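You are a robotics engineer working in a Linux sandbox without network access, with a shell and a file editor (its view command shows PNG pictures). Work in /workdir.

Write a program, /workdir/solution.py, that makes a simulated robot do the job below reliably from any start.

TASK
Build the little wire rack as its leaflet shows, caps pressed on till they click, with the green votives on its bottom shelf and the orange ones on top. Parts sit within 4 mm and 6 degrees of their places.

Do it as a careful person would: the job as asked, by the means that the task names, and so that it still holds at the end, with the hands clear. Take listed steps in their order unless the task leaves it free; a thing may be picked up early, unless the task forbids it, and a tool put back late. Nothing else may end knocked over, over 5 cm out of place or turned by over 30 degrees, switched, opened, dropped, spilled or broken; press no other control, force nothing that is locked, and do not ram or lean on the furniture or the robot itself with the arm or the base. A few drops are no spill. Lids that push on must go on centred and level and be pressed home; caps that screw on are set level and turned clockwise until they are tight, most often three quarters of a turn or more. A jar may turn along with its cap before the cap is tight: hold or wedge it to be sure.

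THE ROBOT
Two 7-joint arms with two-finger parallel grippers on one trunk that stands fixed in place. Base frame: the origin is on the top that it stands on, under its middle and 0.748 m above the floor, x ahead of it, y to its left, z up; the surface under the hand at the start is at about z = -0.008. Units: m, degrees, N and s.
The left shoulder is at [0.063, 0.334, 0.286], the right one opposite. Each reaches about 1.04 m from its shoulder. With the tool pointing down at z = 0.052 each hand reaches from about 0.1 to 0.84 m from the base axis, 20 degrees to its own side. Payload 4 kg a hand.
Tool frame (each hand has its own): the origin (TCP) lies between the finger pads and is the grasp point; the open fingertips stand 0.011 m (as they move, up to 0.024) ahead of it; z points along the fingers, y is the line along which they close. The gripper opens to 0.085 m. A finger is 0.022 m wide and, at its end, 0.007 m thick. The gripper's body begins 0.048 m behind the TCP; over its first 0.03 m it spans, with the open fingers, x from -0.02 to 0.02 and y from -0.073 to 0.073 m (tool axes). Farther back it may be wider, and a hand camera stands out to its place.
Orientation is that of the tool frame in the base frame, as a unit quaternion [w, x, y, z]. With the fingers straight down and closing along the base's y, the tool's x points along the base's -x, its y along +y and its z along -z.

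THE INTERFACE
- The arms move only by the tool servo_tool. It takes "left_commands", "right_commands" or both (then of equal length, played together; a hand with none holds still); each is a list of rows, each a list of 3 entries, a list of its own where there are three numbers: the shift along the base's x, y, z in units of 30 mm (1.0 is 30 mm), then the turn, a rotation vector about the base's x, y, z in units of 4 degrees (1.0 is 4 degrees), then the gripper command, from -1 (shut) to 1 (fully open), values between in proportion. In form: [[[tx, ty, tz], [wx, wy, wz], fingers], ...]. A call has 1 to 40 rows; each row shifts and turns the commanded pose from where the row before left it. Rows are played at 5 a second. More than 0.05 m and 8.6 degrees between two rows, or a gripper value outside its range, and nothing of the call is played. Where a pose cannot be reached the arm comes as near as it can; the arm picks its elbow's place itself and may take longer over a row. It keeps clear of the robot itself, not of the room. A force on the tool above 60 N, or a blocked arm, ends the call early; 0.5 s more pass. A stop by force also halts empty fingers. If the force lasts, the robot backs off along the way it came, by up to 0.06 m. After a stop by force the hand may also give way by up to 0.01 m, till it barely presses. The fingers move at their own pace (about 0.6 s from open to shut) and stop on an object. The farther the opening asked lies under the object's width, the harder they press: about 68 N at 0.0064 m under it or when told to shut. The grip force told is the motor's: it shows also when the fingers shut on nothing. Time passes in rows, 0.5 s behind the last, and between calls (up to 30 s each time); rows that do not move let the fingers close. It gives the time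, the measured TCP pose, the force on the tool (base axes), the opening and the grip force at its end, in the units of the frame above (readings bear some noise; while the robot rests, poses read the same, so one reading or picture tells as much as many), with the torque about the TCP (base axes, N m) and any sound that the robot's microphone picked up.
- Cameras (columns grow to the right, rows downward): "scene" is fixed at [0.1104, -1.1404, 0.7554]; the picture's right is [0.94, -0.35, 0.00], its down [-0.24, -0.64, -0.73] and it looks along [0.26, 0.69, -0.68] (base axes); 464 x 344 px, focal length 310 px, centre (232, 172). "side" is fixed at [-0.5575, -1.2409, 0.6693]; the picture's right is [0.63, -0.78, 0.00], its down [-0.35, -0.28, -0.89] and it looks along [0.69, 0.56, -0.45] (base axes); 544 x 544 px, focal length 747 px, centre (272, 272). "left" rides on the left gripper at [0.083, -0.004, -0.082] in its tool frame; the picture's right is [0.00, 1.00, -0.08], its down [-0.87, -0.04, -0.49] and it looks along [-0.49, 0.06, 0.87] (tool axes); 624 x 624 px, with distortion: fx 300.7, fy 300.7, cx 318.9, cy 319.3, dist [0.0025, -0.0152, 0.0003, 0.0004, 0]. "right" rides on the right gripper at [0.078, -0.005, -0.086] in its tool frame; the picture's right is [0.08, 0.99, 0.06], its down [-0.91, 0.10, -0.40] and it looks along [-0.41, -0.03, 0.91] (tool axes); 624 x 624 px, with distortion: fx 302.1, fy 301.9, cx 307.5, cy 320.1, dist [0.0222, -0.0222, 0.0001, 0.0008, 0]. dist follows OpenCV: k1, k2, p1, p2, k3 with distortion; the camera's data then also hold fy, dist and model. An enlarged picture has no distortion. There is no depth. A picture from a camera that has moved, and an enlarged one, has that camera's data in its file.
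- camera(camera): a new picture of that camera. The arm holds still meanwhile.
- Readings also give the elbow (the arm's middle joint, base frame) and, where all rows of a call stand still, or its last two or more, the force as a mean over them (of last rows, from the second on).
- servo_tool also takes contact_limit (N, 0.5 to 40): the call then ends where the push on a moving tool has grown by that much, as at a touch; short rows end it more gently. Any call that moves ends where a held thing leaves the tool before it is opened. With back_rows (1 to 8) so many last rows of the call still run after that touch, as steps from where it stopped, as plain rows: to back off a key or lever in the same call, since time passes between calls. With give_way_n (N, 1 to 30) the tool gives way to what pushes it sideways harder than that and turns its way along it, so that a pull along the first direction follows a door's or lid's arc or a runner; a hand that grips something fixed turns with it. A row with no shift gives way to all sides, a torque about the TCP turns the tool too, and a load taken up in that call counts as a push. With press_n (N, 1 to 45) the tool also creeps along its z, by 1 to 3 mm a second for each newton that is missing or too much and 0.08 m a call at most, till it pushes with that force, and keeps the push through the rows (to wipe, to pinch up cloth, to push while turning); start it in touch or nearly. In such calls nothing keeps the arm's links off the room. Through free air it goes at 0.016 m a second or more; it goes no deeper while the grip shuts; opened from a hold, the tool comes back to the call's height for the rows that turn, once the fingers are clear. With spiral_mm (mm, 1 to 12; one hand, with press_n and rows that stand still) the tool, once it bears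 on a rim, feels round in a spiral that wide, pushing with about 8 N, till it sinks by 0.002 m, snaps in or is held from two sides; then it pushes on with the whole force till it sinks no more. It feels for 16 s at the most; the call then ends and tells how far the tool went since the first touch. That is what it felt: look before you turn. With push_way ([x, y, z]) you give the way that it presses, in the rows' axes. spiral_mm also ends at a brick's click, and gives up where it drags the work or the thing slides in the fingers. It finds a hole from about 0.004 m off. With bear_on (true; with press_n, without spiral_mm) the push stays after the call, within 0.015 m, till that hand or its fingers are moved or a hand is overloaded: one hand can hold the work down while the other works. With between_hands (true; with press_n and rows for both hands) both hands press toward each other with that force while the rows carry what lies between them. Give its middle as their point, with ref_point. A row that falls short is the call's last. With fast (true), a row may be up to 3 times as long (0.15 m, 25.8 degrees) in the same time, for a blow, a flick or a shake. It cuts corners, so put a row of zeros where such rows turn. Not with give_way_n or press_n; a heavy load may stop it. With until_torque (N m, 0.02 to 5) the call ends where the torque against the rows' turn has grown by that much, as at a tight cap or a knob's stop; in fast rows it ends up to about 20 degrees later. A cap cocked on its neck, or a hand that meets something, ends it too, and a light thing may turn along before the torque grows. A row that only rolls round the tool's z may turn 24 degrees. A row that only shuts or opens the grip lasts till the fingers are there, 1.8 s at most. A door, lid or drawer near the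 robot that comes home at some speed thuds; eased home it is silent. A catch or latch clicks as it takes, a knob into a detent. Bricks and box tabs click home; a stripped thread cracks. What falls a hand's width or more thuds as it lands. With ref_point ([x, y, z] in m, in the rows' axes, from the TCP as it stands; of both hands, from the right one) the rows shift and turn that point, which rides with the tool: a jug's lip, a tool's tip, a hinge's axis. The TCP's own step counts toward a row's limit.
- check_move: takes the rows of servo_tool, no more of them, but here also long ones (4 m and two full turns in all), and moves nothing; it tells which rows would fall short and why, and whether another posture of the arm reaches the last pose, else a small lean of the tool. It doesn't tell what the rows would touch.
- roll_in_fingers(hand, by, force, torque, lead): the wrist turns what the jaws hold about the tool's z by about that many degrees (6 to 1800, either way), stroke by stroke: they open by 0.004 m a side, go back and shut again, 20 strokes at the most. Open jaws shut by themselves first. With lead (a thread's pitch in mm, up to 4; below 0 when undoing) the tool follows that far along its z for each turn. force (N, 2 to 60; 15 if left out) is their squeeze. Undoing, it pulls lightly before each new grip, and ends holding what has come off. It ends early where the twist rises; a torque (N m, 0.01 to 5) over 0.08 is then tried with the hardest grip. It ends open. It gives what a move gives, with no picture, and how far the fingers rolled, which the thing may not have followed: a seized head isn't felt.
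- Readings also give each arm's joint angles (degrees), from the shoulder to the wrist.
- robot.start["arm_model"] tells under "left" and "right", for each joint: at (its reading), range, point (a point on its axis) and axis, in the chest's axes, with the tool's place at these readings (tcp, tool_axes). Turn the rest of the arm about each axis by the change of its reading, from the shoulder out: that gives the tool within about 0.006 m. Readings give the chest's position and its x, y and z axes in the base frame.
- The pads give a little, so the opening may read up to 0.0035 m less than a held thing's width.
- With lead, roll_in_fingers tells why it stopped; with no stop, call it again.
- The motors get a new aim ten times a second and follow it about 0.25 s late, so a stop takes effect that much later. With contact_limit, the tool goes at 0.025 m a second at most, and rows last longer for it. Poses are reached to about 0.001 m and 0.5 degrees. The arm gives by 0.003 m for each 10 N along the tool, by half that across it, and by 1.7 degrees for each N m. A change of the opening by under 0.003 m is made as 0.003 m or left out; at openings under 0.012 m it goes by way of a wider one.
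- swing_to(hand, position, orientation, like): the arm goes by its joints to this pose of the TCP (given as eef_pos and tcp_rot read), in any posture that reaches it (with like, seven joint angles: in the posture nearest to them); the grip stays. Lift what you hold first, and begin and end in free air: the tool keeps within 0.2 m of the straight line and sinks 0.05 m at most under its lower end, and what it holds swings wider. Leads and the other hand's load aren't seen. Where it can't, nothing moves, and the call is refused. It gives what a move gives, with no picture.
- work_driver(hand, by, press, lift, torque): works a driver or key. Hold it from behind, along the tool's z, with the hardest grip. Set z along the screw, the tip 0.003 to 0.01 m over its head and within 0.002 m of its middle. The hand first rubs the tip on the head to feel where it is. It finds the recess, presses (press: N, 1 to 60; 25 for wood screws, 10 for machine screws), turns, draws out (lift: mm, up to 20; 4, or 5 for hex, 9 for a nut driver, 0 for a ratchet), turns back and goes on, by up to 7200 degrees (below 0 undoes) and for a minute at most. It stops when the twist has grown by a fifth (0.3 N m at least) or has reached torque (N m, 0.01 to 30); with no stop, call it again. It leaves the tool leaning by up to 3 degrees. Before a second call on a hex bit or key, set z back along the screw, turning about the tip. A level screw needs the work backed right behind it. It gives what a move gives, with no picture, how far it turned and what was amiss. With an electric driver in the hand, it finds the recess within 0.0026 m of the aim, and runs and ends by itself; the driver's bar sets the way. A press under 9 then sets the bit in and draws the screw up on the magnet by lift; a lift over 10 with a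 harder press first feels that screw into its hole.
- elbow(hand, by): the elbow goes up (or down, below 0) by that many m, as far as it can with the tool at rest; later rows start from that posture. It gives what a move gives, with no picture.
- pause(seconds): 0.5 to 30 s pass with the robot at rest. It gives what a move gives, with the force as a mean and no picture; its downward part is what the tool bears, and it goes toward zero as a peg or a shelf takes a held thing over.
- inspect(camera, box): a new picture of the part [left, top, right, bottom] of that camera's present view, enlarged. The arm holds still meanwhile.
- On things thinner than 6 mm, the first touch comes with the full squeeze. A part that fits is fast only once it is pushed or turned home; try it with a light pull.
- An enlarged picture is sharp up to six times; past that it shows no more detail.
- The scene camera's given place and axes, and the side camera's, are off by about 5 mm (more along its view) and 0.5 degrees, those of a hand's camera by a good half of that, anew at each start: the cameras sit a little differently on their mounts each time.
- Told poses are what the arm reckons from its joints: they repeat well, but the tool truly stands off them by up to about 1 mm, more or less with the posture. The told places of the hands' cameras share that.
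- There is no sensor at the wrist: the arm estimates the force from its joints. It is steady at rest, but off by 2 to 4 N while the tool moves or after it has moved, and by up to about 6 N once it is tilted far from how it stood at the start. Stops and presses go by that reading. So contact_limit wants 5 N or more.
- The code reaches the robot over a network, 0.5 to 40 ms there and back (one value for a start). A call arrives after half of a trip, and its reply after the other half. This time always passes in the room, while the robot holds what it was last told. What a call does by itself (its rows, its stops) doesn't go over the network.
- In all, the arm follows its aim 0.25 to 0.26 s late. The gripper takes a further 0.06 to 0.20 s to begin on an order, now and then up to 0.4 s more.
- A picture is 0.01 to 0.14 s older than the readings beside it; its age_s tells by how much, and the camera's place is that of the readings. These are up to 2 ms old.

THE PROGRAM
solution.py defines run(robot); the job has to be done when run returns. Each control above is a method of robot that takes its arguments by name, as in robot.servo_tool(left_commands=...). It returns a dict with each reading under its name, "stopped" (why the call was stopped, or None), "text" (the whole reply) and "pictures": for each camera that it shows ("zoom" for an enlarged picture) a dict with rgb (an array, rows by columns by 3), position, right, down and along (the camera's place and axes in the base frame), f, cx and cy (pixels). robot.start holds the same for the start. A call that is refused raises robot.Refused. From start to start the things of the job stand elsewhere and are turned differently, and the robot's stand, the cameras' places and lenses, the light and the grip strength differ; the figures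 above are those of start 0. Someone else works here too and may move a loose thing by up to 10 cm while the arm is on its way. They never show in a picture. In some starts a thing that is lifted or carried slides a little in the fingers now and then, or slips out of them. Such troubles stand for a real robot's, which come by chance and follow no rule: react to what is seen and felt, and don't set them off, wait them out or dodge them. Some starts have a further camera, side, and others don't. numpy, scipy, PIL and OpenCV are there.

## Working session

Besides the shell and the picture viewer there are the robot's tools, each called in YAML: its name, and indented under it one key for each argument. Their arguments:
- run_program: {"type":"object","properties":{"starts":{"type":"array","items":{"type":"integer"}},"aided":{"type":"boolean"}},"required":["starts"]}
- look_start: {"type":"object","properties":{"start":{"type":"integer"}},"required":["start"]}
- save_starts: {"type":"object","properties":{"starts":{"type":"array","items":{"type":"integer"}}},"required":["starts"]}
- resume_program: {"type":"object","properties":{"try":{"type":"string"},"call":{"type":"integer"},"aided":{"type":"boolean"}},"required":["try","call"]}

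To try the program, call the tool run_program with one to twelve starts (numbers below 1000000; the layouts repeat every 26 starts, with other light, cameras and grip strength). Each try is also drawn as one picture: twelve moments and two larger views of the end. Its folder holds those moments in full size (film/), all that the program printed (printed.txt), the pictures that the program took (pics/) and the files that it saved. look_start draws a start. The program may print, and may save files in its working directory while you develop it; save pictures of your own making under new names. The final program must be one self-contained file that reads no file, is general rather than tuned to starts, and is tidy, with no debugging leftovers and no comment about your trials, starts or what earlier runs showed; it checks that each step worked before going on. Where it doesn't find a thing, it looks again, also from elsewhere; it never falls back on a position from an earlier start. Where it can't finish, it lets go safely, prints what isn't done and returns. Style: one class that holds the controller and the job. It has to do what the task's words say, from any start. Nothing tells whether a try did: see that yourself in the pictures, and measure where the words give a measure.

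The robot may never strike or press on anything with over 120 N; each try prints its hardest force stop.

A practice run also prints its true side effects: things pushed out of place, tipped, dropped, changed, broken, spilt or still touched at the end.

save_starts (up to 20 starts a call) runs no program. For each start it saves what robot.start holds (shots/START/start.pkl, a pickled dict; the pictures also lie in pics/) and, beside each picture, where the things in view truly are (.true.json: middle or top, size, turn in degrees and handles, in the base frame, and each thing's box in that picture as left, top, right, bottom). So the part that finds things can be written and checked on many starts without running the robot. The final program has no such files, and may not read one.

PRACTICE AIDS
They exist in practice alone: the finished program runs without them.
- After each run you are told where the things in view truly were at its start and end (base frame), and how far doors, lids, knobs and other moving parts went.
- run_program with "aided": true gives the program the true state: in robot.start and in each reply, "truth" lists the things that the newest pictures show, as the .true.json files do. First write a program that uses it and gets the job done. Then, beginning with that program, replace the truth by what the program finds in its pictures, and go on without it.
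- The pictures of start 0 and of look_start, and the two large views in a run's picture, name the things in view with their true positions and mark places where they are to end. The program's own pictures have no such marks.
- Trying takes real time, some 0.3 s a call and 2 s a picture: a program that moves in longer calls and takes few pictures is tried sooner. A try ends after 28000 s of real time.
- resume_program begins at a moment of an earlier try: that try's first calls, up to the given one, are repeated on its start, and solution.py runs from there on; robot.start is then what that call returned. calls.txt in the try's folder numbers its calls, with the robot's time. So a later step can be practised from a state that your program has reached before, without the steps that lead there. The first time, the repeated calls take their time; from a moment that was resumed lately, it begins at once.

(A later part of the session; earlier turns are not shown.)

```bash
        slack = IN_HAND * (1, 1, 1, 3 if kind.name == "shelf" else 1, 1, kind.name == "shelf")
        shots = [(view, mark) for mark in kind.held
                 if (view := self.zoom(hand, mark.shape, hand.tool @ hand.hold @ frame(mark.offset), 12 * MM))]
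        held = held_pose(shots, kind.whole, hand.tool @ hand.hold, slack, pivot)
        if held is not None:
            hand.hold = inverse(hand.tool) @ held
        return held is not None

    def look_from_above(self, pose, middle, hands, turn=90):
        """Bring a camera over a point of a thing, to look at it across its length; gives the camera's hand."""
        options, blocks = [], self.obstacles()
        for hand in hands:
            balls = hand_balls(hand.width)
            for half, more, tilt in itertools.product((0, 180), (-22, 0, 22), (0, 15, -15, 30, -30)):
                yaw = yaw_of(pose) + (turn + half + more) * DEG
                tool = frame(apply(pose, middle), pointing(yaw, tilt * DEG)) @ frame((-0.03, 0, -0.15))
                cost = strain(hand, tool) + abs(tilt) / 15 + 0.3 * hand.parked
                for higher in (0, 0.05, 0.1, 0.15) if cost < np.inf else ():
                    station = raised(hand, tool, tool[2, 3] + higher)
                    if room(hand, station, balls, blocks + column_blocks(self.other(hand)), 0.03) >= 0.03:
                        options.append((cost + 20 * higher + 0.1 * abs(wrap(yaw - yaw_of(hand.tool))), hand, station))
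                        break
        if not options:
            raise Setback("no camera can be brought over the work")
        _, hand, tool = min(options, key=lambda option: option[0])
        self.travel(hand, tool)
        return hand

    def set_rack(self, pose):
        for part in self.fitted:
            part.pose = pose @ part.place

    def find_rack(self, step):
        """Measure where the rack stands, at the level that the step works on."""
        covers = [solid for part in step.done for solid in blocks_of(Record(kind=part.kind, pose=part.place))]
        marks = [mark for mark in step.marks if clearance(mark.offset[None], covers) > MM]
        marks += [Record(shape=mark.shape, offset=apply(part.place, mark.offset)) for part in step.done for mark in part.kind.marks]
        middle = np.mean([mark.offset for mark in step.marks], axis=0)
        slack = STANDING * (1, 1, 6 if len(self.fitted) == 1 else 1, 1, 1, 1)
        for turn in 90, 55, 125:
            hand = self.look_from_above(self.rack.pose, middle, self.hands, turn)
            pose = self.measure(hand, marks, self.rack.pose, 10 * MM, slack, needed=3)
            if pose is not None:
                self.set_rack(pose)
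                return
            around = self.rack.pose[:3, 3]
            deck = max(part.place[2, 3] + part.kind.rings[0] for part in self.fitted if "shelf" in part.kind.name)
            kind = Record(**{**vars(self.rack.kind), "waiting": marks, "rings": (deck, self.rack.kind.rings[1])})
            for found in spot(self.scan(around), kind, area_around(around), self.table, self.loose)[:1]:
                if found.match > 0.35:
                    yaw = yaw_of(self.rack.pose)
                    self.set_rack(upright(found.pose[:3, 3], yaw + wrap(yaw_of(found.pose) - yaw, np.pi)))
        raise Setback("the rack is not to be found")

    # ------------------------------------------------------------ planning

    def choose(self, parts, place, coming=(), gone=()):
        """The part, the hand, the grip and the part's turns that make the move to the place easiest."""
        kind, best = parts[0].kind, Record(cost=np.inf)
        for grip, hand in itertools.product(sorted(kind.grips, key=lambda grip: grip.cost), self.hands):
            cost = grip.cost + 0.5 * hand.parked
            if cost >= best.cost:
                continue
            empty, laden = hand_balls(grip.opening), hand_balls(grip.width, kind, inverse(grip.pose))

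            def stations(pose, *ignored):
                blocks = [*self.obstacles(*ignored, *gone), *column_blocks(self.other(hand)), *coming]
                tools = [(spin, pose @ upright((0, 0, 0), spin) @ grip.pose) for spin in kind.spins]
                rated = [(station_cost(hand, tool, empty, laden, blocks, self.table), spin, posture(hand, tool)[6])
                         for spin, tool in tools]
                return [station for station in rated if cost + station[0] < best.cost]

            ends = stations(self.rack.pose @ place, *parts[:len(parts) == 1])
            for part in parts if ends else ():
                for start, end in itertools.product(stations(part.pose, part), ends):
                    total = cost + start[0] + end[0] + 0.1 * abs(start[2] - end[2])
                    if total < best.cost:
                        best = Record(cost=total, hand=hand, part=part, grip=grip, spin=upright((0, 0, 0), start[1]),
                                      place=place @ upright((0, 0, 0), end[1]))
        return best

    def free_places(self):
        """A few places on the table, in the rack's frame, that lie among the kit's parts and have the most room."""
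        blocks = self.obstacles() + [solid for hand in self.hands for solid in column_blocks(hand)]
        middle, rated, points = np.mean([solid.pose[:3, 3] for solid in self.holders], axis=0), [], []
        for x, y in itertools.product(np.arange(-0.36, 0.37, 0.02), repeat=2):
            point = np.array([middle[0] + x, middle[1] + y, self.table])
            if cv2.pointPolygonTest(self.ground, point[:2].tolist(), False) > 0:
                space = min(clearance(point[None] + 0.01 * Z, blocks, enough=0.08), apart(point, self.rack.pose[:3, 3]) - 0.13,
                            *(apart(point, hand.shoulder) - 0.2 for hand in self.hands))
                rated += [(space - 0.1 * np.hypot(x, y), point)] * int(space > 0.035)
        for _, point in sorted(rated, key=lambda item: -item[0]):
            points += [point] * all(apart(point, other) > 0.07 for other in points)
        return [inverse(self.rack.pose) @ frame(point) for point in points[:6]]

    # ------------------------------------------------------------ handling a part

    def locate(self, hand, part, marks, needed=1):
        pose = self.measure(hand, marks, part.pose, 8 * MM, part.kind.slack * (1, 1, 4 if needed > 1 else 1, 1, 1, 1), needed)
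        if pose is None:
            raise Setback(f"a {part.kind.name} is not where it should be")
        return pose

    def look_at(self, part, hands):
        hand = self.look_from_above(part.pose, part.kind.whole.at.mean(0), hands)
        return self.locate(hand, part, part.kind.marks, min(len(part.kind.marks), 3))

    def pick(self, plan):
        hand, part, grip, kind = plan.hand, plan.part, plan.grip, plan.part.kind
        station = plan.spin @ grip.pose
        if len(kind.spins) == 2:
            part.pose = self.look_at(part, [hand])
        self.travel(hand, backed(part.pose @ station))
        pose = self.locate(hand, part, kind.held or kind.waiting)
        if len(kind.spins) > 2:
            part.pose = pose
        elif apart((pose @ station)[:3, 3], (part.pose @ station)[:3, 3]) > 2.5 * MM:
            raise Setback(f"a {kind.name} has moved")
        tool, hand.grip, hand.opening = part.pose @ station, grip, grip.opening
        self.move(hand, backed(tool, 0.04), step=0.008)
        self.move(hand, tool, step=0.004, contact_limit=10)
        if np.linalg.norm((hand.tool - tool)[:3, 3]) > 2.5 * MM:
            raise Setback(f"the fingers met something on their way to a {kind.name}")
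        self.set_fingers(hand, grip.width - 5 * MM if kind.name == "votive" else 0.0)
        if not max(grip.width - 4 * MM, MM) < hand.width < grip.width + 3 * MM:
            raise Setback(f"the fingers missed a {kind.name}")
        hand.load, hand.hold = part, inverse(hand.tool) @ part.pose @ plan.spin
        hand.hold[1, 3] = inverse(grip.pose)[1, 3]
        plan.origin = inverse(self.rack.pose) @ part.pose @ plan.spin
        self.move(hand, shifted(hand.tool, LIFT * Z), step=0.006, rest=0)

    def press(self, hand, force, done):
        """Push down a little harder each time, without drifting sideways, till done() or the force is reached."""
        start, pushed = hand.tool[:3, 3], np.zeros(3)
        while not done() and hand.force[2] < force and pushed[2] > -0.035:
            shift = 0.7 * (start - hand.tool[:3, 3]) * (1, 1, 0) - 1.5 * MM * Z
            pushed += shift
            if not self.move(hand, shifted(hand.tool, shift), rest=1):
                return
        sunk = (start - hand.tool[:3, 3]) * Z
        if pushed.any():
            self.move(hand, shifted(hand.tool, -pushed - sunk), step=3 * MM)

    def seat(self, hand, tool, depth):
        """Lower the held part till it bears, feeling round if it catches; tells whether the tool got to the pose."""
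        def proud():
            return (hand.tool - tool)[2, 3]

        self.move(hand, shifted(tool, (depth + 0.012) * Z), step=0.008)
        self.move(hand, shifted(tool, (depth + 0.004) * Z))
        free, lowest = hand.force[2], tool[2, 3] - 7 * MM
        bears = self.touch_down(hand, lowest)
        if depth and proud() > 3 * MM:
            self.move(hand, rest=5, press_n=10, spiral_mm=3, push_way=[0, 0, -1])
            bears = proud() > -3 * MM and self.touch_down(hand, lowest)
        if bears and proud() < depth - 3 * MM:
            self.press(hand, free + 15, lambda: proud() < 1.5 * MM)
        return bears and -5 * MM < proud() < 3.5 * MM

    def put(self, hand, step, place):
        """Bring the held part to the place and seat it. If it can't be seen in the fingers, try to either side too."""
        kind = hand.load.kind
        footprint = blocks_of(Record(kind=kind, pose=place))
        seats = [mark for mark in step.marks if clearance(mark.offset[None], footprint) < MM]
        for aside in 0, 5 * MM, -5 * MM:
            self.travel(hand, hovering(self.rack.pose @ place @ inverse(hand.hold), 0.1 if kind.name == "shelf" else 0.065))
            seen = self.feel(hand)
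            nearest = sorted(seats, key=lambda mark: apart(apply(self.rack.pose, mark.offset), apply(hand.tool, 0.08 * X)))
            for mark in nearest[:2]:
                if (pose := self.measure(hand, [mark], self.rack.pose, 6 * MM, STANDING * (1, 1, 0, 0, 0, 0))) is not None:
                    self.set_rack(pose)
                    break
            tool = self.rack.pose @ place @ inverse(hand.hold) @ frame((not seen) * aside * X)
            if self.seat(hand, tool, step.depth):
                return
            self.move(hand, shifted(hand.tool, ((tool - hand.tool)[2, 3] + step.depth + 0.015) * Z), step=0.006)
        raise Setback(f"a {kind.name} would not go into its place")

    def release(self, hand):
        hand.load = None
        if hand.grip:
            opening, hand.grip = hand.grip.opening, None
            self.set_fingers(hand, max(opening, hand.width + 3 * MM))
            self.move(hand, backed(hand.tool, 0.02), backed(hand.tool), step=0.008)

    def put_back(self, plan):
        """Free the hand after a setback: what it still holds goes back to where it came from, or onto the table."""
        hand, holder = plan.hand, Record(depth=STUD * MM * bool(plan.part.kind.rests), marks=[])
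        for step, place in [(holder, plan.origin), *((SET_DOWN, place) for place in self.free_places())] if hand.load else ():
            with contextlib.suppress(Setback):
                self.travel(hand, hovering(self.rack.pose @ place @ inverse(hand.hold)))
                self.seat(hand, self.rack.pose @ place @ inverse(hand.hold), step.depth)
                break
        self.release(hand)

    def click(self, hand, cap):
        """Press a cap home with the shut fingertips."""
        axes = hand.tool[:3, :3]
        tips = (-9 * MM * np.sign(round(axes[2, 0], 1)), 0, fingertip(0))
        tool = frame(apply(cap.pose, CAP * self.scale * MM * Z) - axes @ tips, axes)
        self.set_fingers(hand, 0.0)
        for force in 46, 52:
            self.move(hand, shifted(tool, 0.012 * Z), step=0.008)
            self.move(hand, shifted(tool, 0.006 * Z))
            force += hand.force[2]
            if self.touch_down(hand, tool[2, 3] - 6 * MM):
                self.press(hand, force, lambda: self.clicked)
            self.move(hand, shifted(hand.tool, 0.01 * Z), backed(tool, 0.045), step=0.008)
            if self.clicked:
                return
        raise Setback("a cap did not click")

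    def carry(self, plan, step=SET_DOWN):
        """Take the part to the place, and check that it sits there; tells whether it does."""
        hand, part = plan.hand, plan.part
        try:
            self.pick(plan)
            self.clicked = False
            self.put(hand, step, plan.place)
            self.release(hand)
            part.place, part.pose = plan.place, self.rack.pose @ plan.place
            part.kind = min(part.kind.attitudes, key=lambda kind: abs(tilt_of(kind.lie) - tilt_of(part.pose)))
            if part.kind.name == "cap" and step.depth:
                if not self.clicked:
                    self.click(hand, part)
                return True
            pose = self.look_at(part, [hand]) if len(part.kind.spins) == 2 else self.locate(hand, part, part.kind.marks)
            if step is SET_DOWN:
                part.pose = pose
            elif not sits(part.kind, pose, part.pose):
                raise Setback(f"a {part.kind.name} is off its place")
            return True
        except Setback as setback:
            print(f"Setback: {setback}; looking again.")
            self.put_back(plan)
            self.find_again(part)
            return False

    # ------------------------------------------------------------ the steps

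    def waiting_for(self, step):
        return [part for part in self.loose if part.kind is self.kit[step.name]
                and (not step.colour or (part.redness > 0.2) == (step.colour == "orange"))]

    def clear_site(self):
        """Move aside the caps and votives that the rising rack would shut in."""
        coming = [solid for step in self.steps[:5] for place in step.places
                  for solid in blocks_of(Record(kind=self.kit[step.name], pose=self.rack.pose @ place))]
        for step in self.steps[5], self.steps[7]:
            for _ in range(len(step.places) + 1):
                gone = [part for early in self.steps[:5] for part in self.waiting_for(early)]
                near = [part for part in self.waiting_for(step) if apart(part.pose[:3, 3], self.rack.pose[:3, 3]) < 0.25]
                shut_in = [part for part in near if self.choose([part], frame(0.24 * Z), coming, gone).cost > 4]
                plans = (self.choose(shut_in, place) for place in self.free_places() if shut_in)
                plan = next((plan for plan in plans if plan.cost < np.inf), None)
                if not plan:
                    break
                self.carry(plan)

    def fit(self, step, place):
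        """Get a part into this place of the rack."""
        for attempt in range(6):
            if attempt or not step.done:
                self.find_rack(step)
            parts = self.waiting_for(step)
            if not parts:
                raise Setback(f"no {step.name} is to be seen")
            plan = self.choose(parts, place)
            if plan.cost == np.inf:
                raise Setback(f"no hand can bring a {step.name} to its place")
            if self.carry(plan, step):
                return plan.part
        raise Setback(f"a {step.name} could not be fitted")

    def prepare(self):
        for hand in self.hands:
            self.move(hand, *climb(hand, hand.tool, 0.42))
        self.survey()
        if self.missing("footed shelf"):
            raise Setback("the footed shelf is not to be seen")
        self.ground = cv2.convexHull(np.float32([part.pose[:2, 3] for part in self.loose]))
        self.rack = next(part for part in self.loose if part.kind.name == "footed shelf")
        self.rack.place, self.loose, self.fitted = np.eye(4), without(self.loose, self.rack), [self.rack]
        self.clear_site()

    def assemble(self):
        for step in self.steps:
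            for place in step.places[len(step.done):]:
                part = self.fit(step, place)
                self.loose = without(self.loose, part)
                self.fitted.append(part)
                step.done.append(part)

    def build(self):
        try:
            self.prepare()
            self.assemble()
            print("The rack is built and stocked.")
        except (Setback, self.robot.Refused) as trouble:
            undone = [f"{len(step.places) - len(step.done)} x {step.colour or ''} {step.name}".replace("  ", " ")
                      for step in self.steps or make_steps(1.0) if len(step.done) < len(step.places)]
            print(f"Stopped: {trouble}. Not fitted: {', '.join(undone)}.")
        for hand in self.hands:
            with contextlib.suppress(Setback, self.robot.Refused):
                self.release(hand)
                self.park(hand)


def run(robot):
    RackBuilder(robot).build()
E
python - <<'E'
import re
s=open('src/a_head.py').read()
s=s.replace("import itertools","import contextlib\nimport itertools")
s+='''

def without(things, *unwanted):
    return [thing for thing in things if not any(thing is other for other in unwanted)]
'''
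open('src/a_head.py','w').write(s)
s=open('src/d_hand.py').read()
s=s.replace('''def make_view(rgb, tool, mount, f, centre, opening):
    view = Record(rgb=rgb, pose=tool @ mount, f=f, centre=np.asarray(centre), hidden=np.zeros(rgb.shape[:2], np.uint8))
    for hull in hand_hulls(opening)[:11]:
        corners = cv2.convexHull(np.clip(project(view, apply(tool, hull)), -2e4, 2e4).astype(np.int32))''','''def make_view(hand, rgb, f, centre):
    view = Record(rgb=rgb, pose=hand.tool @ hand.mount, f=f, centre=np.array(centre), hidden=np.zeros(rgb.shape[:2], np.uint8))
    for hull in hand_hulls(hand.width)[:11]:
        corners = cv2.convexHull(np.clip(project(view, apply(hand.tool, hull)), -2e4, 2e4).astype(np.int32))''')
open('src/d_hand.py','w').write(s)
s=open('src/c_parts.py').read()
s=s.replace("depth=depth * scale * MM, marks=make_marks(figure, scale, marks))","depth=depth * scale * MM, marks=make_marks(figure, scale, marks), done=[])")
s=s.replace('''def block(pose, low''','''def sits(kind, pose, place):
    """Whether a part that is seen in this pose is in the place."""
    off = inverse(place) @ pose
    turn = max(tilt_of(off), abs(wrap(yaw_of(off), np.pi)) * (len(kind.spins) == 2))
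    return np.linalg.norm(off[:3, 3]) < (3.2 if kind.name in ("votive", "rail") else 5) * MM and turn < 3 * DEG


def block(pose, low''')
open('src/c_parts.py','w').write(s)
s=open('src/b_edges.py').read()
s+='''

def consensus(pose, sightings, slack, needed=1, pivot=np.eye(4)):
    """The pose that enough of the sightings agree on, or None."""
    sightings = list(sightings)
    if sightings:
        pose = shifted(sightings[0].pose, (pose @ pivot - sightings[0].pose @ pivot)[:3, 3])
    while len(sightings) >= needed:
        found = settle(pose, sightings, slack, pivot)
        fits = [agrees(seen, found, MM) for seen in sightings]
        if all(fits):
            return found
        sightings.pop(int(np.argmin([seen.match + fit for seen, fit in zip(sightings, fits)])))
    return None


def held_pose(shots, whole, pose, slack, pivot):
    """The pose of a part that may have slid or swung between the fingers. shots: views, each with its mark."""
    best, top = None, 0.3
    alone = len(shots) == 1
    for nearer, swung in itertools.product((0, 3, -3, 6, -6), (0, 5, -5) if alone else (0,)):
        guess = nudged(pose, np.array([0.7 * nearer * MM, 0, -0.7 * nearer * MM, 0, swung * DEG, 0]), pivot)
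        sightings = [sight(view, mark, guess, 10 * MM, slack[3:] * alone) for view, mark in shots]
        found = consensus(guess, [seen for seen in sightings if seen and seen.match > 0.3],
                          slack * np.repeat((1, not alone), 3), pivot=pivot)
        if found is not None:
            windows = list(filter(None, (window_on(view, whole, found, MM) for view, _ in shots)))
            found = fit_edges(whole, found, windows, slack, pivot=pivot)
            match = edge_match(whole, found, windows) - 4 * np.linalg.norm((found - pose)[:3, 3])
            if match > top:
                best, top = found, match + 0.01
    return best
'''
open('src/b_edges.py','w').write(s)
s=open('src/e_find.py').read()
s=s.replace('''GRAIN = 0.8 * MM
LEANING = rot(60 * DEG * X)

''','''TABLE = np.array([-0.12, -0.95, 0.85, 0.6])
GRAIN = 0.8 * MM
LEANING = rot(60 * DEG * X)


def area_around(point):
    return TABLE if point is None else point[[0, 1, 0, 1]] + (-0.25, -0.25, 0.25, 0.25)

''')
open('src/e_find.py','w').write(s)
s=open('src/g_job.py').read()
s=s.replace("TABLE = np.array([-0.12, -0.95, 0.85, 0.6])\n","")
open('src/g_job.py','w').write(s)

s=open('dbg.py').read()
a=s.index("def _sb(")
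s=s[:a]+'''_wrap('survey',None,_sv)
_held_pose=held_pose
def held_pose(shots,whole,pose,slack,pivot):
    t=_t.process_time();r=_held_pose(shots,whole,pose,slack,pivot);n0=_S.n+1
    if not shots: return r
    for v,m in shots: _S.n+=1;_draw(v,[(whole,pose)]+([(whole,r)] if r is not None else []),f'{_S.n:03d}')
    log('  M feel',f'#{n0}','NONE' if r is None else p6(inverse(pose@pivot)@r@pivot),r is not None and int(100*edge_match(whole,r,[w for v,m in shots if (w:=window_on(v,whole,r,MM))])),'%.1fs'%(_t.process_time()-t))
    return r
def _save(s,*a,**k):
    _os.makedirs('st',exist_ok=True);d={k:v for k,v in vars(s).items() if k!='robot'};L=[h.lens for h in s.hands]
    for h in s.hands: h.lens=(None,*h.lens[1:])
    _pk.dump(d,open(f'st/{_S.calls}.pkl','wb'))
    for h,l in zip(s.hands,L): h.lens=l
def _cb(s,b,*a,**k):
    _save(s);A=b.part.pose@b.spin@b.grip.pose;B=s.rack.pose@b.place@b.grip.pose
    log('PLAN',b.part.kind.name,b.hand.name,b.part.pose[:3,3]/MM,'cost %.1f tilt %.0f %.0f part %.0f %.0f'%(b.cost,180-tilt_of(A)/DEG,180-tilt_of(B)/DEG,tilt_of(b.part.pose)/DEG,tilt_of(b.place)/DEG),'' if a else 'ASIDE')
_wrap('carry',_cb,lambda s,r,*a,**k:log('CARRY',r));_wrap('find_again',_save)
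_wrap('calibrate',None,lambda s,r,h:log('CAL',h.name,p6(h.mount@inverse(h.told_mount))))
_wrap('seat',None,lambda s,r,h,T,d:log('SEAT',r,(h.tool-T)[:3,3]/MM))
for _n in('pick','put','click','fly','locate'):_wrap(_n)
_wrap('find_rack',lambda s,st:log('STEP',st.name))
def print(*a,_p=print,**k):
    _p(*a,**k)
    if 'file' not in k: log('PRINT',*a)
_CFG=eval(open('/workdir/cfg.txt').read());_START=int('0'+(_os.getcwd().split('_start')+[''])[1])
if _CFG.get('state'):
    def _init(s,robot):
        vars(s).update(_pk.load(open('/workdir/runs/%s/st/%d.pkl'%_CFG['state'],'rb')));s.robot=robot;s.note(robot.start);_S.calls=_CFG['state'][1]
        for h in s.hands: h.lens=(np.zeros((624,624,3),np.uint8),*h.lens[1:])
        s.kit=make_kit(s.scale)
        for p in s.loose+s.fitted: p.kind=min(s.kit[p.kind.name].attitudes,key=lambda k:abs(tilt_of(k.lie)-tilt_of(p.kind.lie)))
        old,s.steps=s.steps,make_steps(s.scale)
        for a,b in zip(old,s.steps): b.done=a.done
    RackBuilder.__init__=_init;RackBuilder.prepare=lambda s:exec(_CFG.get('then',''),globals(),dict(s=s))
_run=run
def run(robot):
    try: _run(_Rob(robot))
    except Exception: log(_tb.format_exc());raise
    finally: log('END real',int(_t.time()-_S.t0),'cpu',int(_t.process_time()),'MB',_rs.getrusage(0).ru_maxrss>>10)
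'''
s=s.replace("ex['stopped']='touch'","ex['stopped']='touch'\n            ex={a:(v.split('): ')[-1][:40] if a=='stopped' else v) for a,v in ex.items() if not a.startswith('stopped in')}")
open('dbg.py','w').write(s)
E
echo "{}" > cfg.txt; sh mk.sh; cat dev.py; cat > p1.py <<'E'
# offline dry run of the planner on found/*.pkl
from dev import *
class Dry(RackBuilder):
    def __init__(s,n):
        F=pickle.load(open(f'found/{n}.pkl','rb'));st=pickle.load(open(f'shots/{n}/start.pkl','rb'))
        super().__init__(Record(start=st));s.scale,s.table=F['scale'],F['table'];s.kit=make_kit(s.scale);s.steps=make_steps(s.scale);s.out=[]
        boards=[Record(**b) for b in F['leaflets']]
        s.fixtures+=boards+[block(upright(b.pose[:3,3],yaw_of(b.pose))@frame(.28*Y),-1,1,(1.5,.2)) for b in boards[:1]]
        G=[np.array(t['centre']) for t in truth(n) if 'green' in t['name']]
        s.loose=[Record(kind=s.kit[k],pose=P,redness=float(min(apart(g,P[:3,3]) for g in G)>.01)) for k,P in F['parts']]
        s.rack=s.loose.pop([p.kind.name for p in s.loose].index('footed shelf'));s.rack.place=np.eye(4);s.fitted=[s.rack]
        s.note_holders(s.loose);s.ground=cv2.convexHull(np.float32([p.pose[:2,3] for p in s.loose+s.fitted]))
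        for h in s.hands: h.tool=s.lookout(h,PARKED[h.name],.34,.42);h.parked=h.side<0
    def move(s,h,*P,**k):
        if P: h.tool=P[-1]
        return True
    def swing(s,h,T): h.tool=T;return True
    def find_rack(s,st): s.look_from_above(s.rack.pose,np.mean([m.offset for m in st.marks],0),s.hands)
    def locate(s,h,p,*a): return p.pose
    def carry(s,P,st=None):
        h,part=P.hand,P.part;tag=part.kind.name[:3]+'>'*(not st)
        A=part.pose@P.spin@P.grip.pose;B=s.rack.pose@P.place@P.grip.pose;e=hand_balls(P.grip.opening)
        g=[room(h,A,e,s.obstacles(part),.02)/MM,room(h,B,e,s.obstacles(part),.02)/MM];t=180-tilt_of(A)/DEG
        if t>1 or min(g)<5 or h.side<0 or not st or 'she' in tag: s.out.append(f'{tag}{"L"*(h.side<0)}:{t:.0f}/{g[0]:.0f}/{g[1]:.0f}'+(f'/c{P.grip.cost:.0f}' if 'she' in tag else ''))
        h.width=P.grip.opening
        try:
            if len(part.kind.spins)==2: s.look_at(part,[h])
            s.travel(h,backed(A));h.load,h.hold,h.tool=part,inverse(P.grip.pose),shifted(A,LIFT*Z);s.travel(h,hovering(B,.1 if 'she' in tag else .065))
        except Setback as e: s.out.append(f'**{tag} {e}**')
        h.load=None;part.place=P.place;part.pose=s.rack.pose@P.place
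        part.kind=min(part.kind.attitudes,key=lambda k:abs(tilt_of(k.lie)-tilt_of(part.pose)));return True
if __name__=='__main__':
  for n in map(int,sys.argv[1:]):
    t=time.time();d=Dry(n)
    try: d.clear_site();d.assemble()
    except Setback as e: d.out.append(f'**{e}**')
    print(n,'%.0fs'%(time.time()-t),*[o for o in d.out if 'she' in o or '*' in o or '>' in o],flush=True)
E
(python p1.py $(seq 0 12) > /tmp/a.txt 2>&1 &  python p1.py $(seq 13 25) > /tmp/b.txt 2>&1; wait); cat /tmp/a.txt /tmp/b.txt
```

```text
import glob as _g
for _f in sorted(_g.glob('/workdir/src/*.py')): exec(compile(open(_f).read(),_f,'exec'))
import pickle,time,sys,json,os
from mont import mont
from ds import load
from lay import truth
np.set_printoptions(precision=2,suppress=True,linewidth=190)
def mkview(pic):
    U,_,V=np.linalg.svd(np.array([pic['right'],pic['down'],pic['along']]).T)
    return Record(rgb=pic['rgb'],pose=frame(pic['position'],U@V),f=pic['f'],centre=np.array([pic['cx'],pic['cy']])-0.5,hidden=np.zeros(pic['rgb'].shape[:2],np.uint8))
def overlay(view,items,gain=1.5,r=20):
    im=np.clip(view.rgb[...,::-1]*float(gain),0,255).astype(np.uint8).copy()
    im[view.hidden>0,0]=120
    for k,(sh,T) in enumerate(items):
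        for p in outline(sh,T,view)[1]: cv2.circle(im,tuple(np.round(p*16).astype(int).tolist()),r,[(0,255,0),(255,255,0),(255,0,255)][k%3],-1,cv2.LINE_AA,4)
    return im
0 15s cap>:27/15/20 she:0/20/4/c0 she:0/20/4/c0
1 14s sheL:0/20/4/c0 she:0/20/4/c0
2 12s she:0/20/4/c0 she:0/20/4/c0
3 13s she:0/20/5/c0 she:0/15/5/c0
4 14s she:0/20/4/c0 she:0/20/4/c1
5 15s sheL:0/20/4/c0 she:0/20/4/c0
6 15s sheL:0/20/5/c0 she:0/17/5/c0
7 12s she:0/20/4/c0 she:0/20/4/c0
8 13s she:0/20/4/c0 she:0/20/4/c0
9 16s sheL:0/20/4/c0 sheL:0/20/4/c0
10 20s sheL:0/20/4/c0 she:0/14/4/c0
11 14s she:0/20/4/c1 she:0/20/4/c0
12 14s she:0/20/4/c0 she:0/20/4/c0
13 6s sheL:0/20/4/c0 **no hand can bring a shelf to its place**
14 13s she:0/20/4/c0 she:0/17/4/c0
15 14s she:0/20/4/c0 she:0/20/4/c0
16 21s cap>L:9/15/20 cap>:27/20/20 she:0/20/4/c0 she:0/20/4/c0
17 8s sheL:0/20/4/c0 **no hand can bring a shelf to its place**
18 14s sheL:0/20/4/c0 **she the left arm has no clear way** she:0/20/4/c0
19 15s sheL:0/20/4/c0 she:0/20/4/c0
20 14s sheL:0/20/4/c0 she:0/20/4/c0
21 13s she:0/20/4/c0 she:0/20/4/c0
22 14s she:0/20/4/c0 she:0/20/4/c0
23 12s she:0/20/4/c0 she:0/20/4/c0
24 16s she:0/18/4/c0 she:0/20/4/c1
25 12s she:0/20/4/c0 she:0/20/4/c0
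```

```bash
cd /workdir && ls && wc -l src/*.py && cat mk.sh && cat src/a_head.py src/b_edges.py
```

```text
E0.pkl
base.py
c1.py
cal.pkl
cfg.txt
dbg.py
dev.py
ds.py
e1.py
e2.py
e3.py
e4.py
f1.py
f2.py
f3.py
fl.py
found
g1.py
h1.py
kin0.py
lay.py
lf1.py
lf2.py
lg.sh
like.py
log.txt
m1.py
m2.py
m3.py
m4.py
m5.py
mk.sh
mont.py
ov.sh
p1.py
p2.py
p3.py
pics
plotlay.py
q1.py
runs
s1.py
s2.py
s3.py
s4.py
s5.py
shots
solution.py
src
src_v1
start0
sv.py
t0.py
t1.py
t2.py
t3.py
v
vis0.py
   76 src/a_head.py
  275 src/b_edges.py
  203 src/c_parts.py
   72 src/d_hand.py
  258 src/e_find.py
  144 src/f_arm.py
  531 src/g_job.py
 1559 total
cd /workdir; if [ "$1" = final ]; then cat src/*.py > solution.py; else cat src/*.py dbg.py $1 > solution.py; fi; python -c "import solution"
"""Build the little wire rack and stock it with its votives."""
import contextlib
import itertools
from types import SimpleNamespace as Record

import cv2
import numpy as np
from scipy import ndimage
from scipy.optimize import least_squares
from scipy.spatial.transform import Rotation

MM = 0.001
DEG = np.pi / 180
X, Y, Z = np.eye(3)


# ---------------------------------------------------------------- geometry

def unit(v):
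    v = np.asarray(v, float)
    return v / np.maximum(np.linalg.norm(v, axis=-1, keepdims=True), 1e-12)


def wrap(angle, period=2 * np.pi):
    return (angle + period / 2) % period - period / 2


def rot(vector):
    return cv2.Rodrigues(np.asarray(vector, float))[0]


def rotvec(matrix):
    return Rotation.from_matrix(matrix).as_rotvec()


def frame(position=(0, 0, 0), axes=np.eye(3)):
    pose = np.eye(4)
    pose[:3, :3], pose[:3, 3] = axes, position
    return pose


def upright(position, yaw=0.0):
    return frame(position, rot(yaw * Z))


def inverse(pose):
    return frame(-pose[:3, :3].T @ pose[:3, 3], pose[:3, :3].T)


def apply(pose, points):
    return np.asarray(points, float) @ pose[:3, :3].T + pose[:3, 3]


def shifted(pose, by):
    return frame(pose[:3, 3] + by, pose[:3, :3])


def yaw_of(pose):
    return np.arctan2(pose[1, 0], pose[0, 0])


def tilt_of(pose):
    return np.arccos(np.clip(pose[2, 2], -1, 1))


def bearing(angle):
    return np.array([np.cos(angle), np.sin(angle), 0.0])


def apart(a, b):
    """Level distance between two points."""
    return np.linalg.norm((np.asarray(a) - b)[..., :2], axis=-1)


def without(things, *unwanted):
    return [thing for thing in things if not any(thing is other for other in unwanted)]


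# ---------------------------------------------------------------- outlines in pictures
# A view is an undistorted picture with its camera: rgb, pose, f, centre and a mask of what is hidden.
# A shape is a set of edge samples, made from level rings and from rods that show two outlines.

def make_shape(rings=(), rods=(), scale=1.0, spacing=3.0):
    """rings: (x, y, z, radius); rods: (end, end, radius), plain edges if the radius is 0; all in mm."""
    at, way, side = [], [], []
    for *middle, radius in rings:
        count = int(np.clip(18 * radius / spacing, 16, 48))
        angle = (np.arange(count) + 0.4) * 2 * np.pi / count
        out = np.c_[np.cos(angle), np.sin(angle), 0 * angle]
        at.append(middle + radius * out)
        way.append(np.cross(Z, out))
        side.append(0 * angle)
    rods = [(np.array(a, float), np.array(b, float), radius) for a, b, radius in rods]
    for a, b, radius in rods:
        count = int(np.clip(np.linalg.norm(b - a) / spacing, 2, 48))
        for offset in {radius, -radius}:
            at.append(a + (np.arange(count)[:, None] + 0.5) / count * (b - a))
            way.append(np.tile(unit(b - a), (count, 1)))
            side.append(np.full(count, offset))
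    k = scale * MM
    return Record(at=np.vstack(at) * k, way=np.vstack(way), side=np.concatenate(side) * k,
                  solids=[(a * k, b * k, radius * k) for a, b, radius in rods if radius > 1.8])


def project(view, points):
    local = (np.asarray(points) - view.pose[:3, 3]) @ view.pose[:3, :3]
    return local[..., :2] / np.maximum(local[..., 2:], 1e-3) * view.f + view.centre


def in_sight(view, pixels, border=3):
    rows, columns = view.hidden.shape
    u, v = np.round(pixels).astype(int).T
    inside = (u >= border) & (v >= border) & (u < columns - border) & (v < rows - border)
    return inside & (view.hidden[np.clip(v, 0, rows - 1), np.clip(u, 0, columns - 1)] == 0)


def behind(points, eye, solids):
    """Which points are hidden from the eye by one of the solid cylinders."""
    ray, hidden = unit(eye - points), np.zeros(len(points), bool)
    for a, b, radius in solids:
        length, axis = np.linalg.norm(b - a), unit(b - a)
        height, climb = (points - a) @ axis, ray @ axis + 1e-9
        out, drift = points - a - np.outer(height, axis), ray - np.outer(climb, axis)
        speed, lead = (drift ** 2).sum(1) + 1e-12, (out * drift).sum(1)
        root = np.sqrt(np.maximum(lead ** 2 - speed * ((out ** 2).sum(1) - (radius - 0.1 * MM) ** 2), 0))
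        ends = np.sort([-height / climb, (length - height) / climb], axis=0)
        enters = np.maximum(np.maximum((-lead - root) / speed, ends[0]), 0.2 * MM)
        hidden |= np.minimum((root - lead) / speed, ends[1]) > enters
    return hidden


def outline(shape, pose, view):
    """The visible edge samples: their places on the part, their pixels and their normals in the picture."""
    eye = apply(inverse(pose), view.pose[:3, 3])
    across = np.cross(shape.way, eye - shape.at)
    points = shape.at + across * (shape.side / np.sqrt(np.maximum((across ** 2).sum(1) - shape.side ** 2, 1e-10)))[:, None]
    world = apply(pose, points)
    pixels = project(view, world)
    tangent = project(view, world + 1e-4 * shape.way @ pose[:3, :3].T) - pixels
    keep = (in_sight(view, pixels) & ~behind(points, eye, shape.solids)
            & ((across ** 2).sum(1) > 4 * shape.side ** 2))
    return points[keep], pixels[keep], unit(tangent[keep, ::-1] * (-1, 1))


def tone_of(rgb):
    """The smoothed logarithm of the colours, in which edges count the same in light and shade."""
    return cv2.GaussianBlur(cv2.LUT(rgb, np.log(np.arange(16, 272, dtype=np.float32))), (0, 0), 0.8)


def crop(view, low, high, shrink=1):
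    """A window of the view, made ready for finding edges."""
    left, top = np.maximum(np.floor(low), 0).astype(int)
    right, bottom = np.minimum(np.ceil(high), view.hidden.shape[::-1]).astype(int)
    size = (right - left) // shrink, (bottom - top) // shrink
    if min(size) < 8:
        return None
    window = np.s_[top:top + size[1] * shrink, left:left + size[0] * shrink]
    return Record(pose=view.pose, f=view.f / shrink, centre=(view.centre + 0.5 - (left, top)) / shrink - 0.5,
                  hidden=view.hidden[window][::shrink, ::shrink],
                  tone=tone_of(cv2.resize(view.rgb[window], size, interpolation=cv2.INTER_AREA)))


def edge_field(tone, floor=None):
    """Each pixel's edge direction as a doubled angle; its length saturates for clear edges."""
    gx, gy = cv2.Sobel(tone, -1, 1, 0, scale=0.125), cv2.Sobel(tone, -1, 0, 1, scale=0.125)
    xx, yy, xy = (cv2.transform(product, np.ones((1, 3))) for product in (gx * gx, gy * gy, gx * gy))
    if floor is None:
        floor = float(np.clip(3 * np.sqrt(np.percentile((xx + yy)[::3, ::3], 35)), 0.012, 0.04))
    total = xx + yy + floor ** 2
    return cv2.merge([(xx - yy) / total, 2 * xy / total])


def doubled(normals):
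    return np.c_[normals[:, 0] ** 2 - normals[:, 1] ** 2, 2 * normals[:, 0] * normals[:, 1]].astype(np.float32)


def sample(image, pixels):
    pixels = np.asarray(pixels, np.float32)
    return cv2.remap(image, pixels[..., 0], pixels[..., 1], cv2.INTER_LINEAR, borderMode=cv2.BORDER_REPLICATE)


def nearest_edges(window, pixels, normals, span):
    """For each sample, the distance along its normal to the likeliest edge, and how clear that edge is."""
    steps = np.arange(-np.ceil(2.5 * span) - 1.5, np.ceil(2.5 * span) + 2, 0.5)
    line = pixels[:, None] + steps[:, None] * normals[:, None]
    along = (normals[:, ::-1] * (1, -1))[:, None]
    profile = sum(sample(window.tone, line + k * along) for k in (-1.5, 0, 1.5)) / 3
    slope = np.linalg.norm(profile[:, 2:] - profile[:, :-2], axis=2)
    before, peak, after = slope[:, :-2], slope[:, 1:-1], slope[:, 2:]
    clear = (peak > before) * (peak >= after) * peak ** 2 / (peak ** 2 + 0.035 ** 2)
    best = np.arange(len(pixels)), (clear * np.exp(-0.5 * (steps[2:-2] / span) ** 2)).argmax(1)
    fine = 0.25 * (before - after)[best] / np.minimum((before - 2 * peak + after)[best], -1e-9)
    return steps[2:-2][best[1]] + np.clip(fine, -0.5, 0.5), clear[best]


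def nudged(pose, step, pivot):
    """The pose after a shift and a turn along the axes of the pivot, a frame on the part."""
    return pose @ pivot @ frame(step[:3], rot(step[3:])) @ inverse(pivot)


def fit_edges(shape, pose, windows, slack, spans=(3, 2, 1.2), pivot=np.eye(4)):
    """Move the pose till the outline lies on edges. slack: the shifts and turns to expect."""
    slack, moved = np.asarray(slack, float), np.zeros(6)
    for span in spans:
        slopes, gaps, weights = [], [], []
        for window in windows:
            points, pixels, normals = outline(shape, pose, window)
            if len(points) == 0:
                continue
            gap, clear = nearest_edges(window, pixels, normals, span)
            depth = (apply(pose, points) - window.pose[:3, 3]) @ window.pose[:3, 2]
            pull = np.c_[normals * window.f, -((pixels - window.centre) * normals).sum(1)] / depth[:, None]
            pull = pull @ window.pose[:3, :3].T @ (pose @ pivot)[:3, :3]
            slopes.append(np.c_[pull, np.cross(apply(inverse(pivot), points), pull)] * slack)
            gaps.append(gap)
            weights.append(clear)
        if not gaps:
            break
        slope, gap, clear = np.vstack(slopes), np.concatenate(gaps), np.concatenate(weights)
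        step = np.zeros(6)
        for _ in range(5):
            weight = clear / (1 + ((gap - slope @ step) / (0.5 * span)) ** 2)
            step = np.linalg.solve(slope.T @ (slope * weight[:, None]) + np.eye(6), slope.T @ (weight * gap) - moved)
        moved += step
        pose = nudged(pose, step * slack, pivot)
    return pose


def edge_match(shape, pose, windows):
    """How well the outline lies on edges of its own direction: about 0 by chance, 1 at best."""
    total, count = 0.0, 0
    for window in windows:
        _, pixels, normals = outline(shape, pose, window)
        if len(pixels):
            total += float((sample(window.field, pixels[None])[0] * doubled(normals)).sum())
            count += len(pixels)
    return total / max(count, 0.3 * len(shape.at))


def window_on(view, shape, pose, reach, grain=0.1 * MM):
    """The window that holds the shape wherever it is within reach; None if too little of it is in view."""
    _, pixels, _ = outline(shape, pose, view)
    if len(pixels) < 12:
        return None
    per_metre = view.f / ((apply(pose, shape.at.mean(0)) - view.pose[:3, 3]) @ view.pose[:3, 2])
    margin = reach * per_metre + 12
    window = crop(view, pixels.min(0) - margin, pixels.max(0) + margin, max(1, int(grain * per_metre + 0.5)))
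    if window:
        window.field, window.per_metre = edge_field(window.tone), per_metre * window.f / view.f
    return window


def best_shifts(window, shape, pose, reach, count=3):
    """Slide the outline over the window; gives the best poses, each with its match."""
    points, pixels, normals = outline(shape, pose, window)
    if len(points) < 12:
        return []
    span = int(reach * window.per_metre) + 1
    planes = [np.pad(plane, span) for plane in cv2.split(window.field)]
    votes = np.zeros((2 * span + 1,) * 2, np.float32)
    for (u, v), weights in zip(np.round(pixels).astype(int), doubled(normals)):
        for plane, weight in zip(planes, weights):
            votes += weight * plane[v:v + 2 * span + 1, u:u + 2 * span + 1]
    found = []
    for _ in range(count):
        _, top, _, spot = cv2.minMaxLoc(votes)
        shift = window.pose[:3, :2] @ (np.array(spot) - span) / window.per_metre
        found.append((top / max(len(points), 0.3 * len(shape.at)), shifted(pose, shift)))
        cv2.circle(votes, spot, 4, -1e3, -1)
    return [item for item in found if item[0] >= 0.8 * found[0][0]]


def sight(view, mark, pose, reach, turn=(0, 0, 0)):
    """Find a mark near where the part's pose puts it. The line of sight is exact, the distance along it is not."""
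    shape, pose = mark.shape, pose @ frame(mark.offset)
    coarse = window_on(view, shape, pose, reach, max(0.25 * MM, reach / 50))
    best = None
    for _, guess in best_shifts(coarse, shape, pose, reach) if coarse else []:
        slack = (*[15 * MM] * 3, *turn)
        guess = fit_edges(shape, guess, [coarse], slack, (2, 1.2))
        fine = window_on(view, shape, guess, MM) if coarse.f < view.f else coarse
        if fine is None:
            continue
        if fine is not coarse:
            guess = fit_edges(shape, guess, [fine], slack, (2, 1.2))
        match = edge_match(shape, guess, [fine])
        if best is None or match > best.match:
            best = Record(pose=guess, point=guess[:3, 3], eye=view.pose[:3, 3], offset=mark.offset, match=match)
    return best


def miss(sighting, point):
    """How far the point lies off the line of sight, as a vector."""
    way, gap = unit(sighting.point - sighting.eye), point - sighting.point
    return gap - (gap @ way) * way


def at_height(sighting, height):
    ray = sighting.point - sighting.eye
    return sighting.eye + ray * (height - sighting.eye[2]) / ray[2]


def settle(pose, sightings, slack, pivot=np.eye(4), noise=0.15 * MM):
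    """The pose near the given one that explains the sightings of the part's marks."""
    def misfit(step):
        placed, terms = nudged(pose, step * slack, pivot), [step]
        for seen in sightings:
            point, ray = apply(placed, seen.offset), seen.point - seen.eye
            terms += [miss(seen, point) / noise, [(point - seen.point) @ ray / (0.012 * ray @ ray)]]
        return np.concatenate(terms)

    step = least_squares(misfit, np.zeros(6), loss="soft_l1", f_scale=2.0, xtol=1e-4).x
    return nudged(pose, step * slack, pivot)


def agrees(sighting, pose, within):
    """Whether the sighting fits the part's pose, in its direction and in its apparent size."""
    point, ray = apply(pose, sighting.offset), sighting.point - sighting.eye
    return np.linalg.norm(miss(sighting, point)) < within and abs((point - sighting.point) @ ray) < 0.035 * ray @ ray


def consensus(pose, sightings, slack, needed=1, pivot=np.eye(4)):
    """The pose that enough of the sightings agree on, or None."""
    sightings = list(sightings)
    if sightings:
        pose = shifted(sightings[0].pose, (pose @ pivot - sightings[0].pose @ pivot)[:3, 3])
    while len(sightings) >= needed:
        found = settle(pose, sightings, slack, pivot)
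        fits = [agrees(seen, found, MM) for seen in sightings]
        if all(fits):
            return found
        sightings.pop(int(np.argmin([seen.match + fit for seen, fit in zip(sightings, fits)])))
    return None


def held_pose(shots, whole, pose, slack, pivot):
    """The pose of a part that may have slid or swung between the fingers. shots: views, each with its mark."""
    best, top = None, 0.3
    alone = len(shots) == 1
    for nearer, swung in itertools.product((0, 3, -3, 6, -6), (0, 5, -5) if alone else (0,)):
        guess = nudged(pose, np.array([0.7 * nearer * MM, 0, -0.7 * nearer * MM, 0, swung * DEG, 0]), pivot)
        sightings = [sight(view, mark, guess, 10 * MM, slack[3:] * alone) for view, mark in shots]
        found = consensus(guess, [seen for seen in sightings if seen and seen.match > 0.3],
                          slack * np.repeat((1, not alone), 3), pivot=pivot)
        if found is not None:
            windows = list(filter(None, (window_on(view, whole, found, MM) for view, _ in shots)))
            found = fit_edges(whole, found, windows, slack, pivot=pivot)
            match = edge_match(whole, found, windows) - 4 * np.linalg.norm((found - pose)[:3, 3])
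            if match > top:
                best, top = found, match + 0.01
    return best
```

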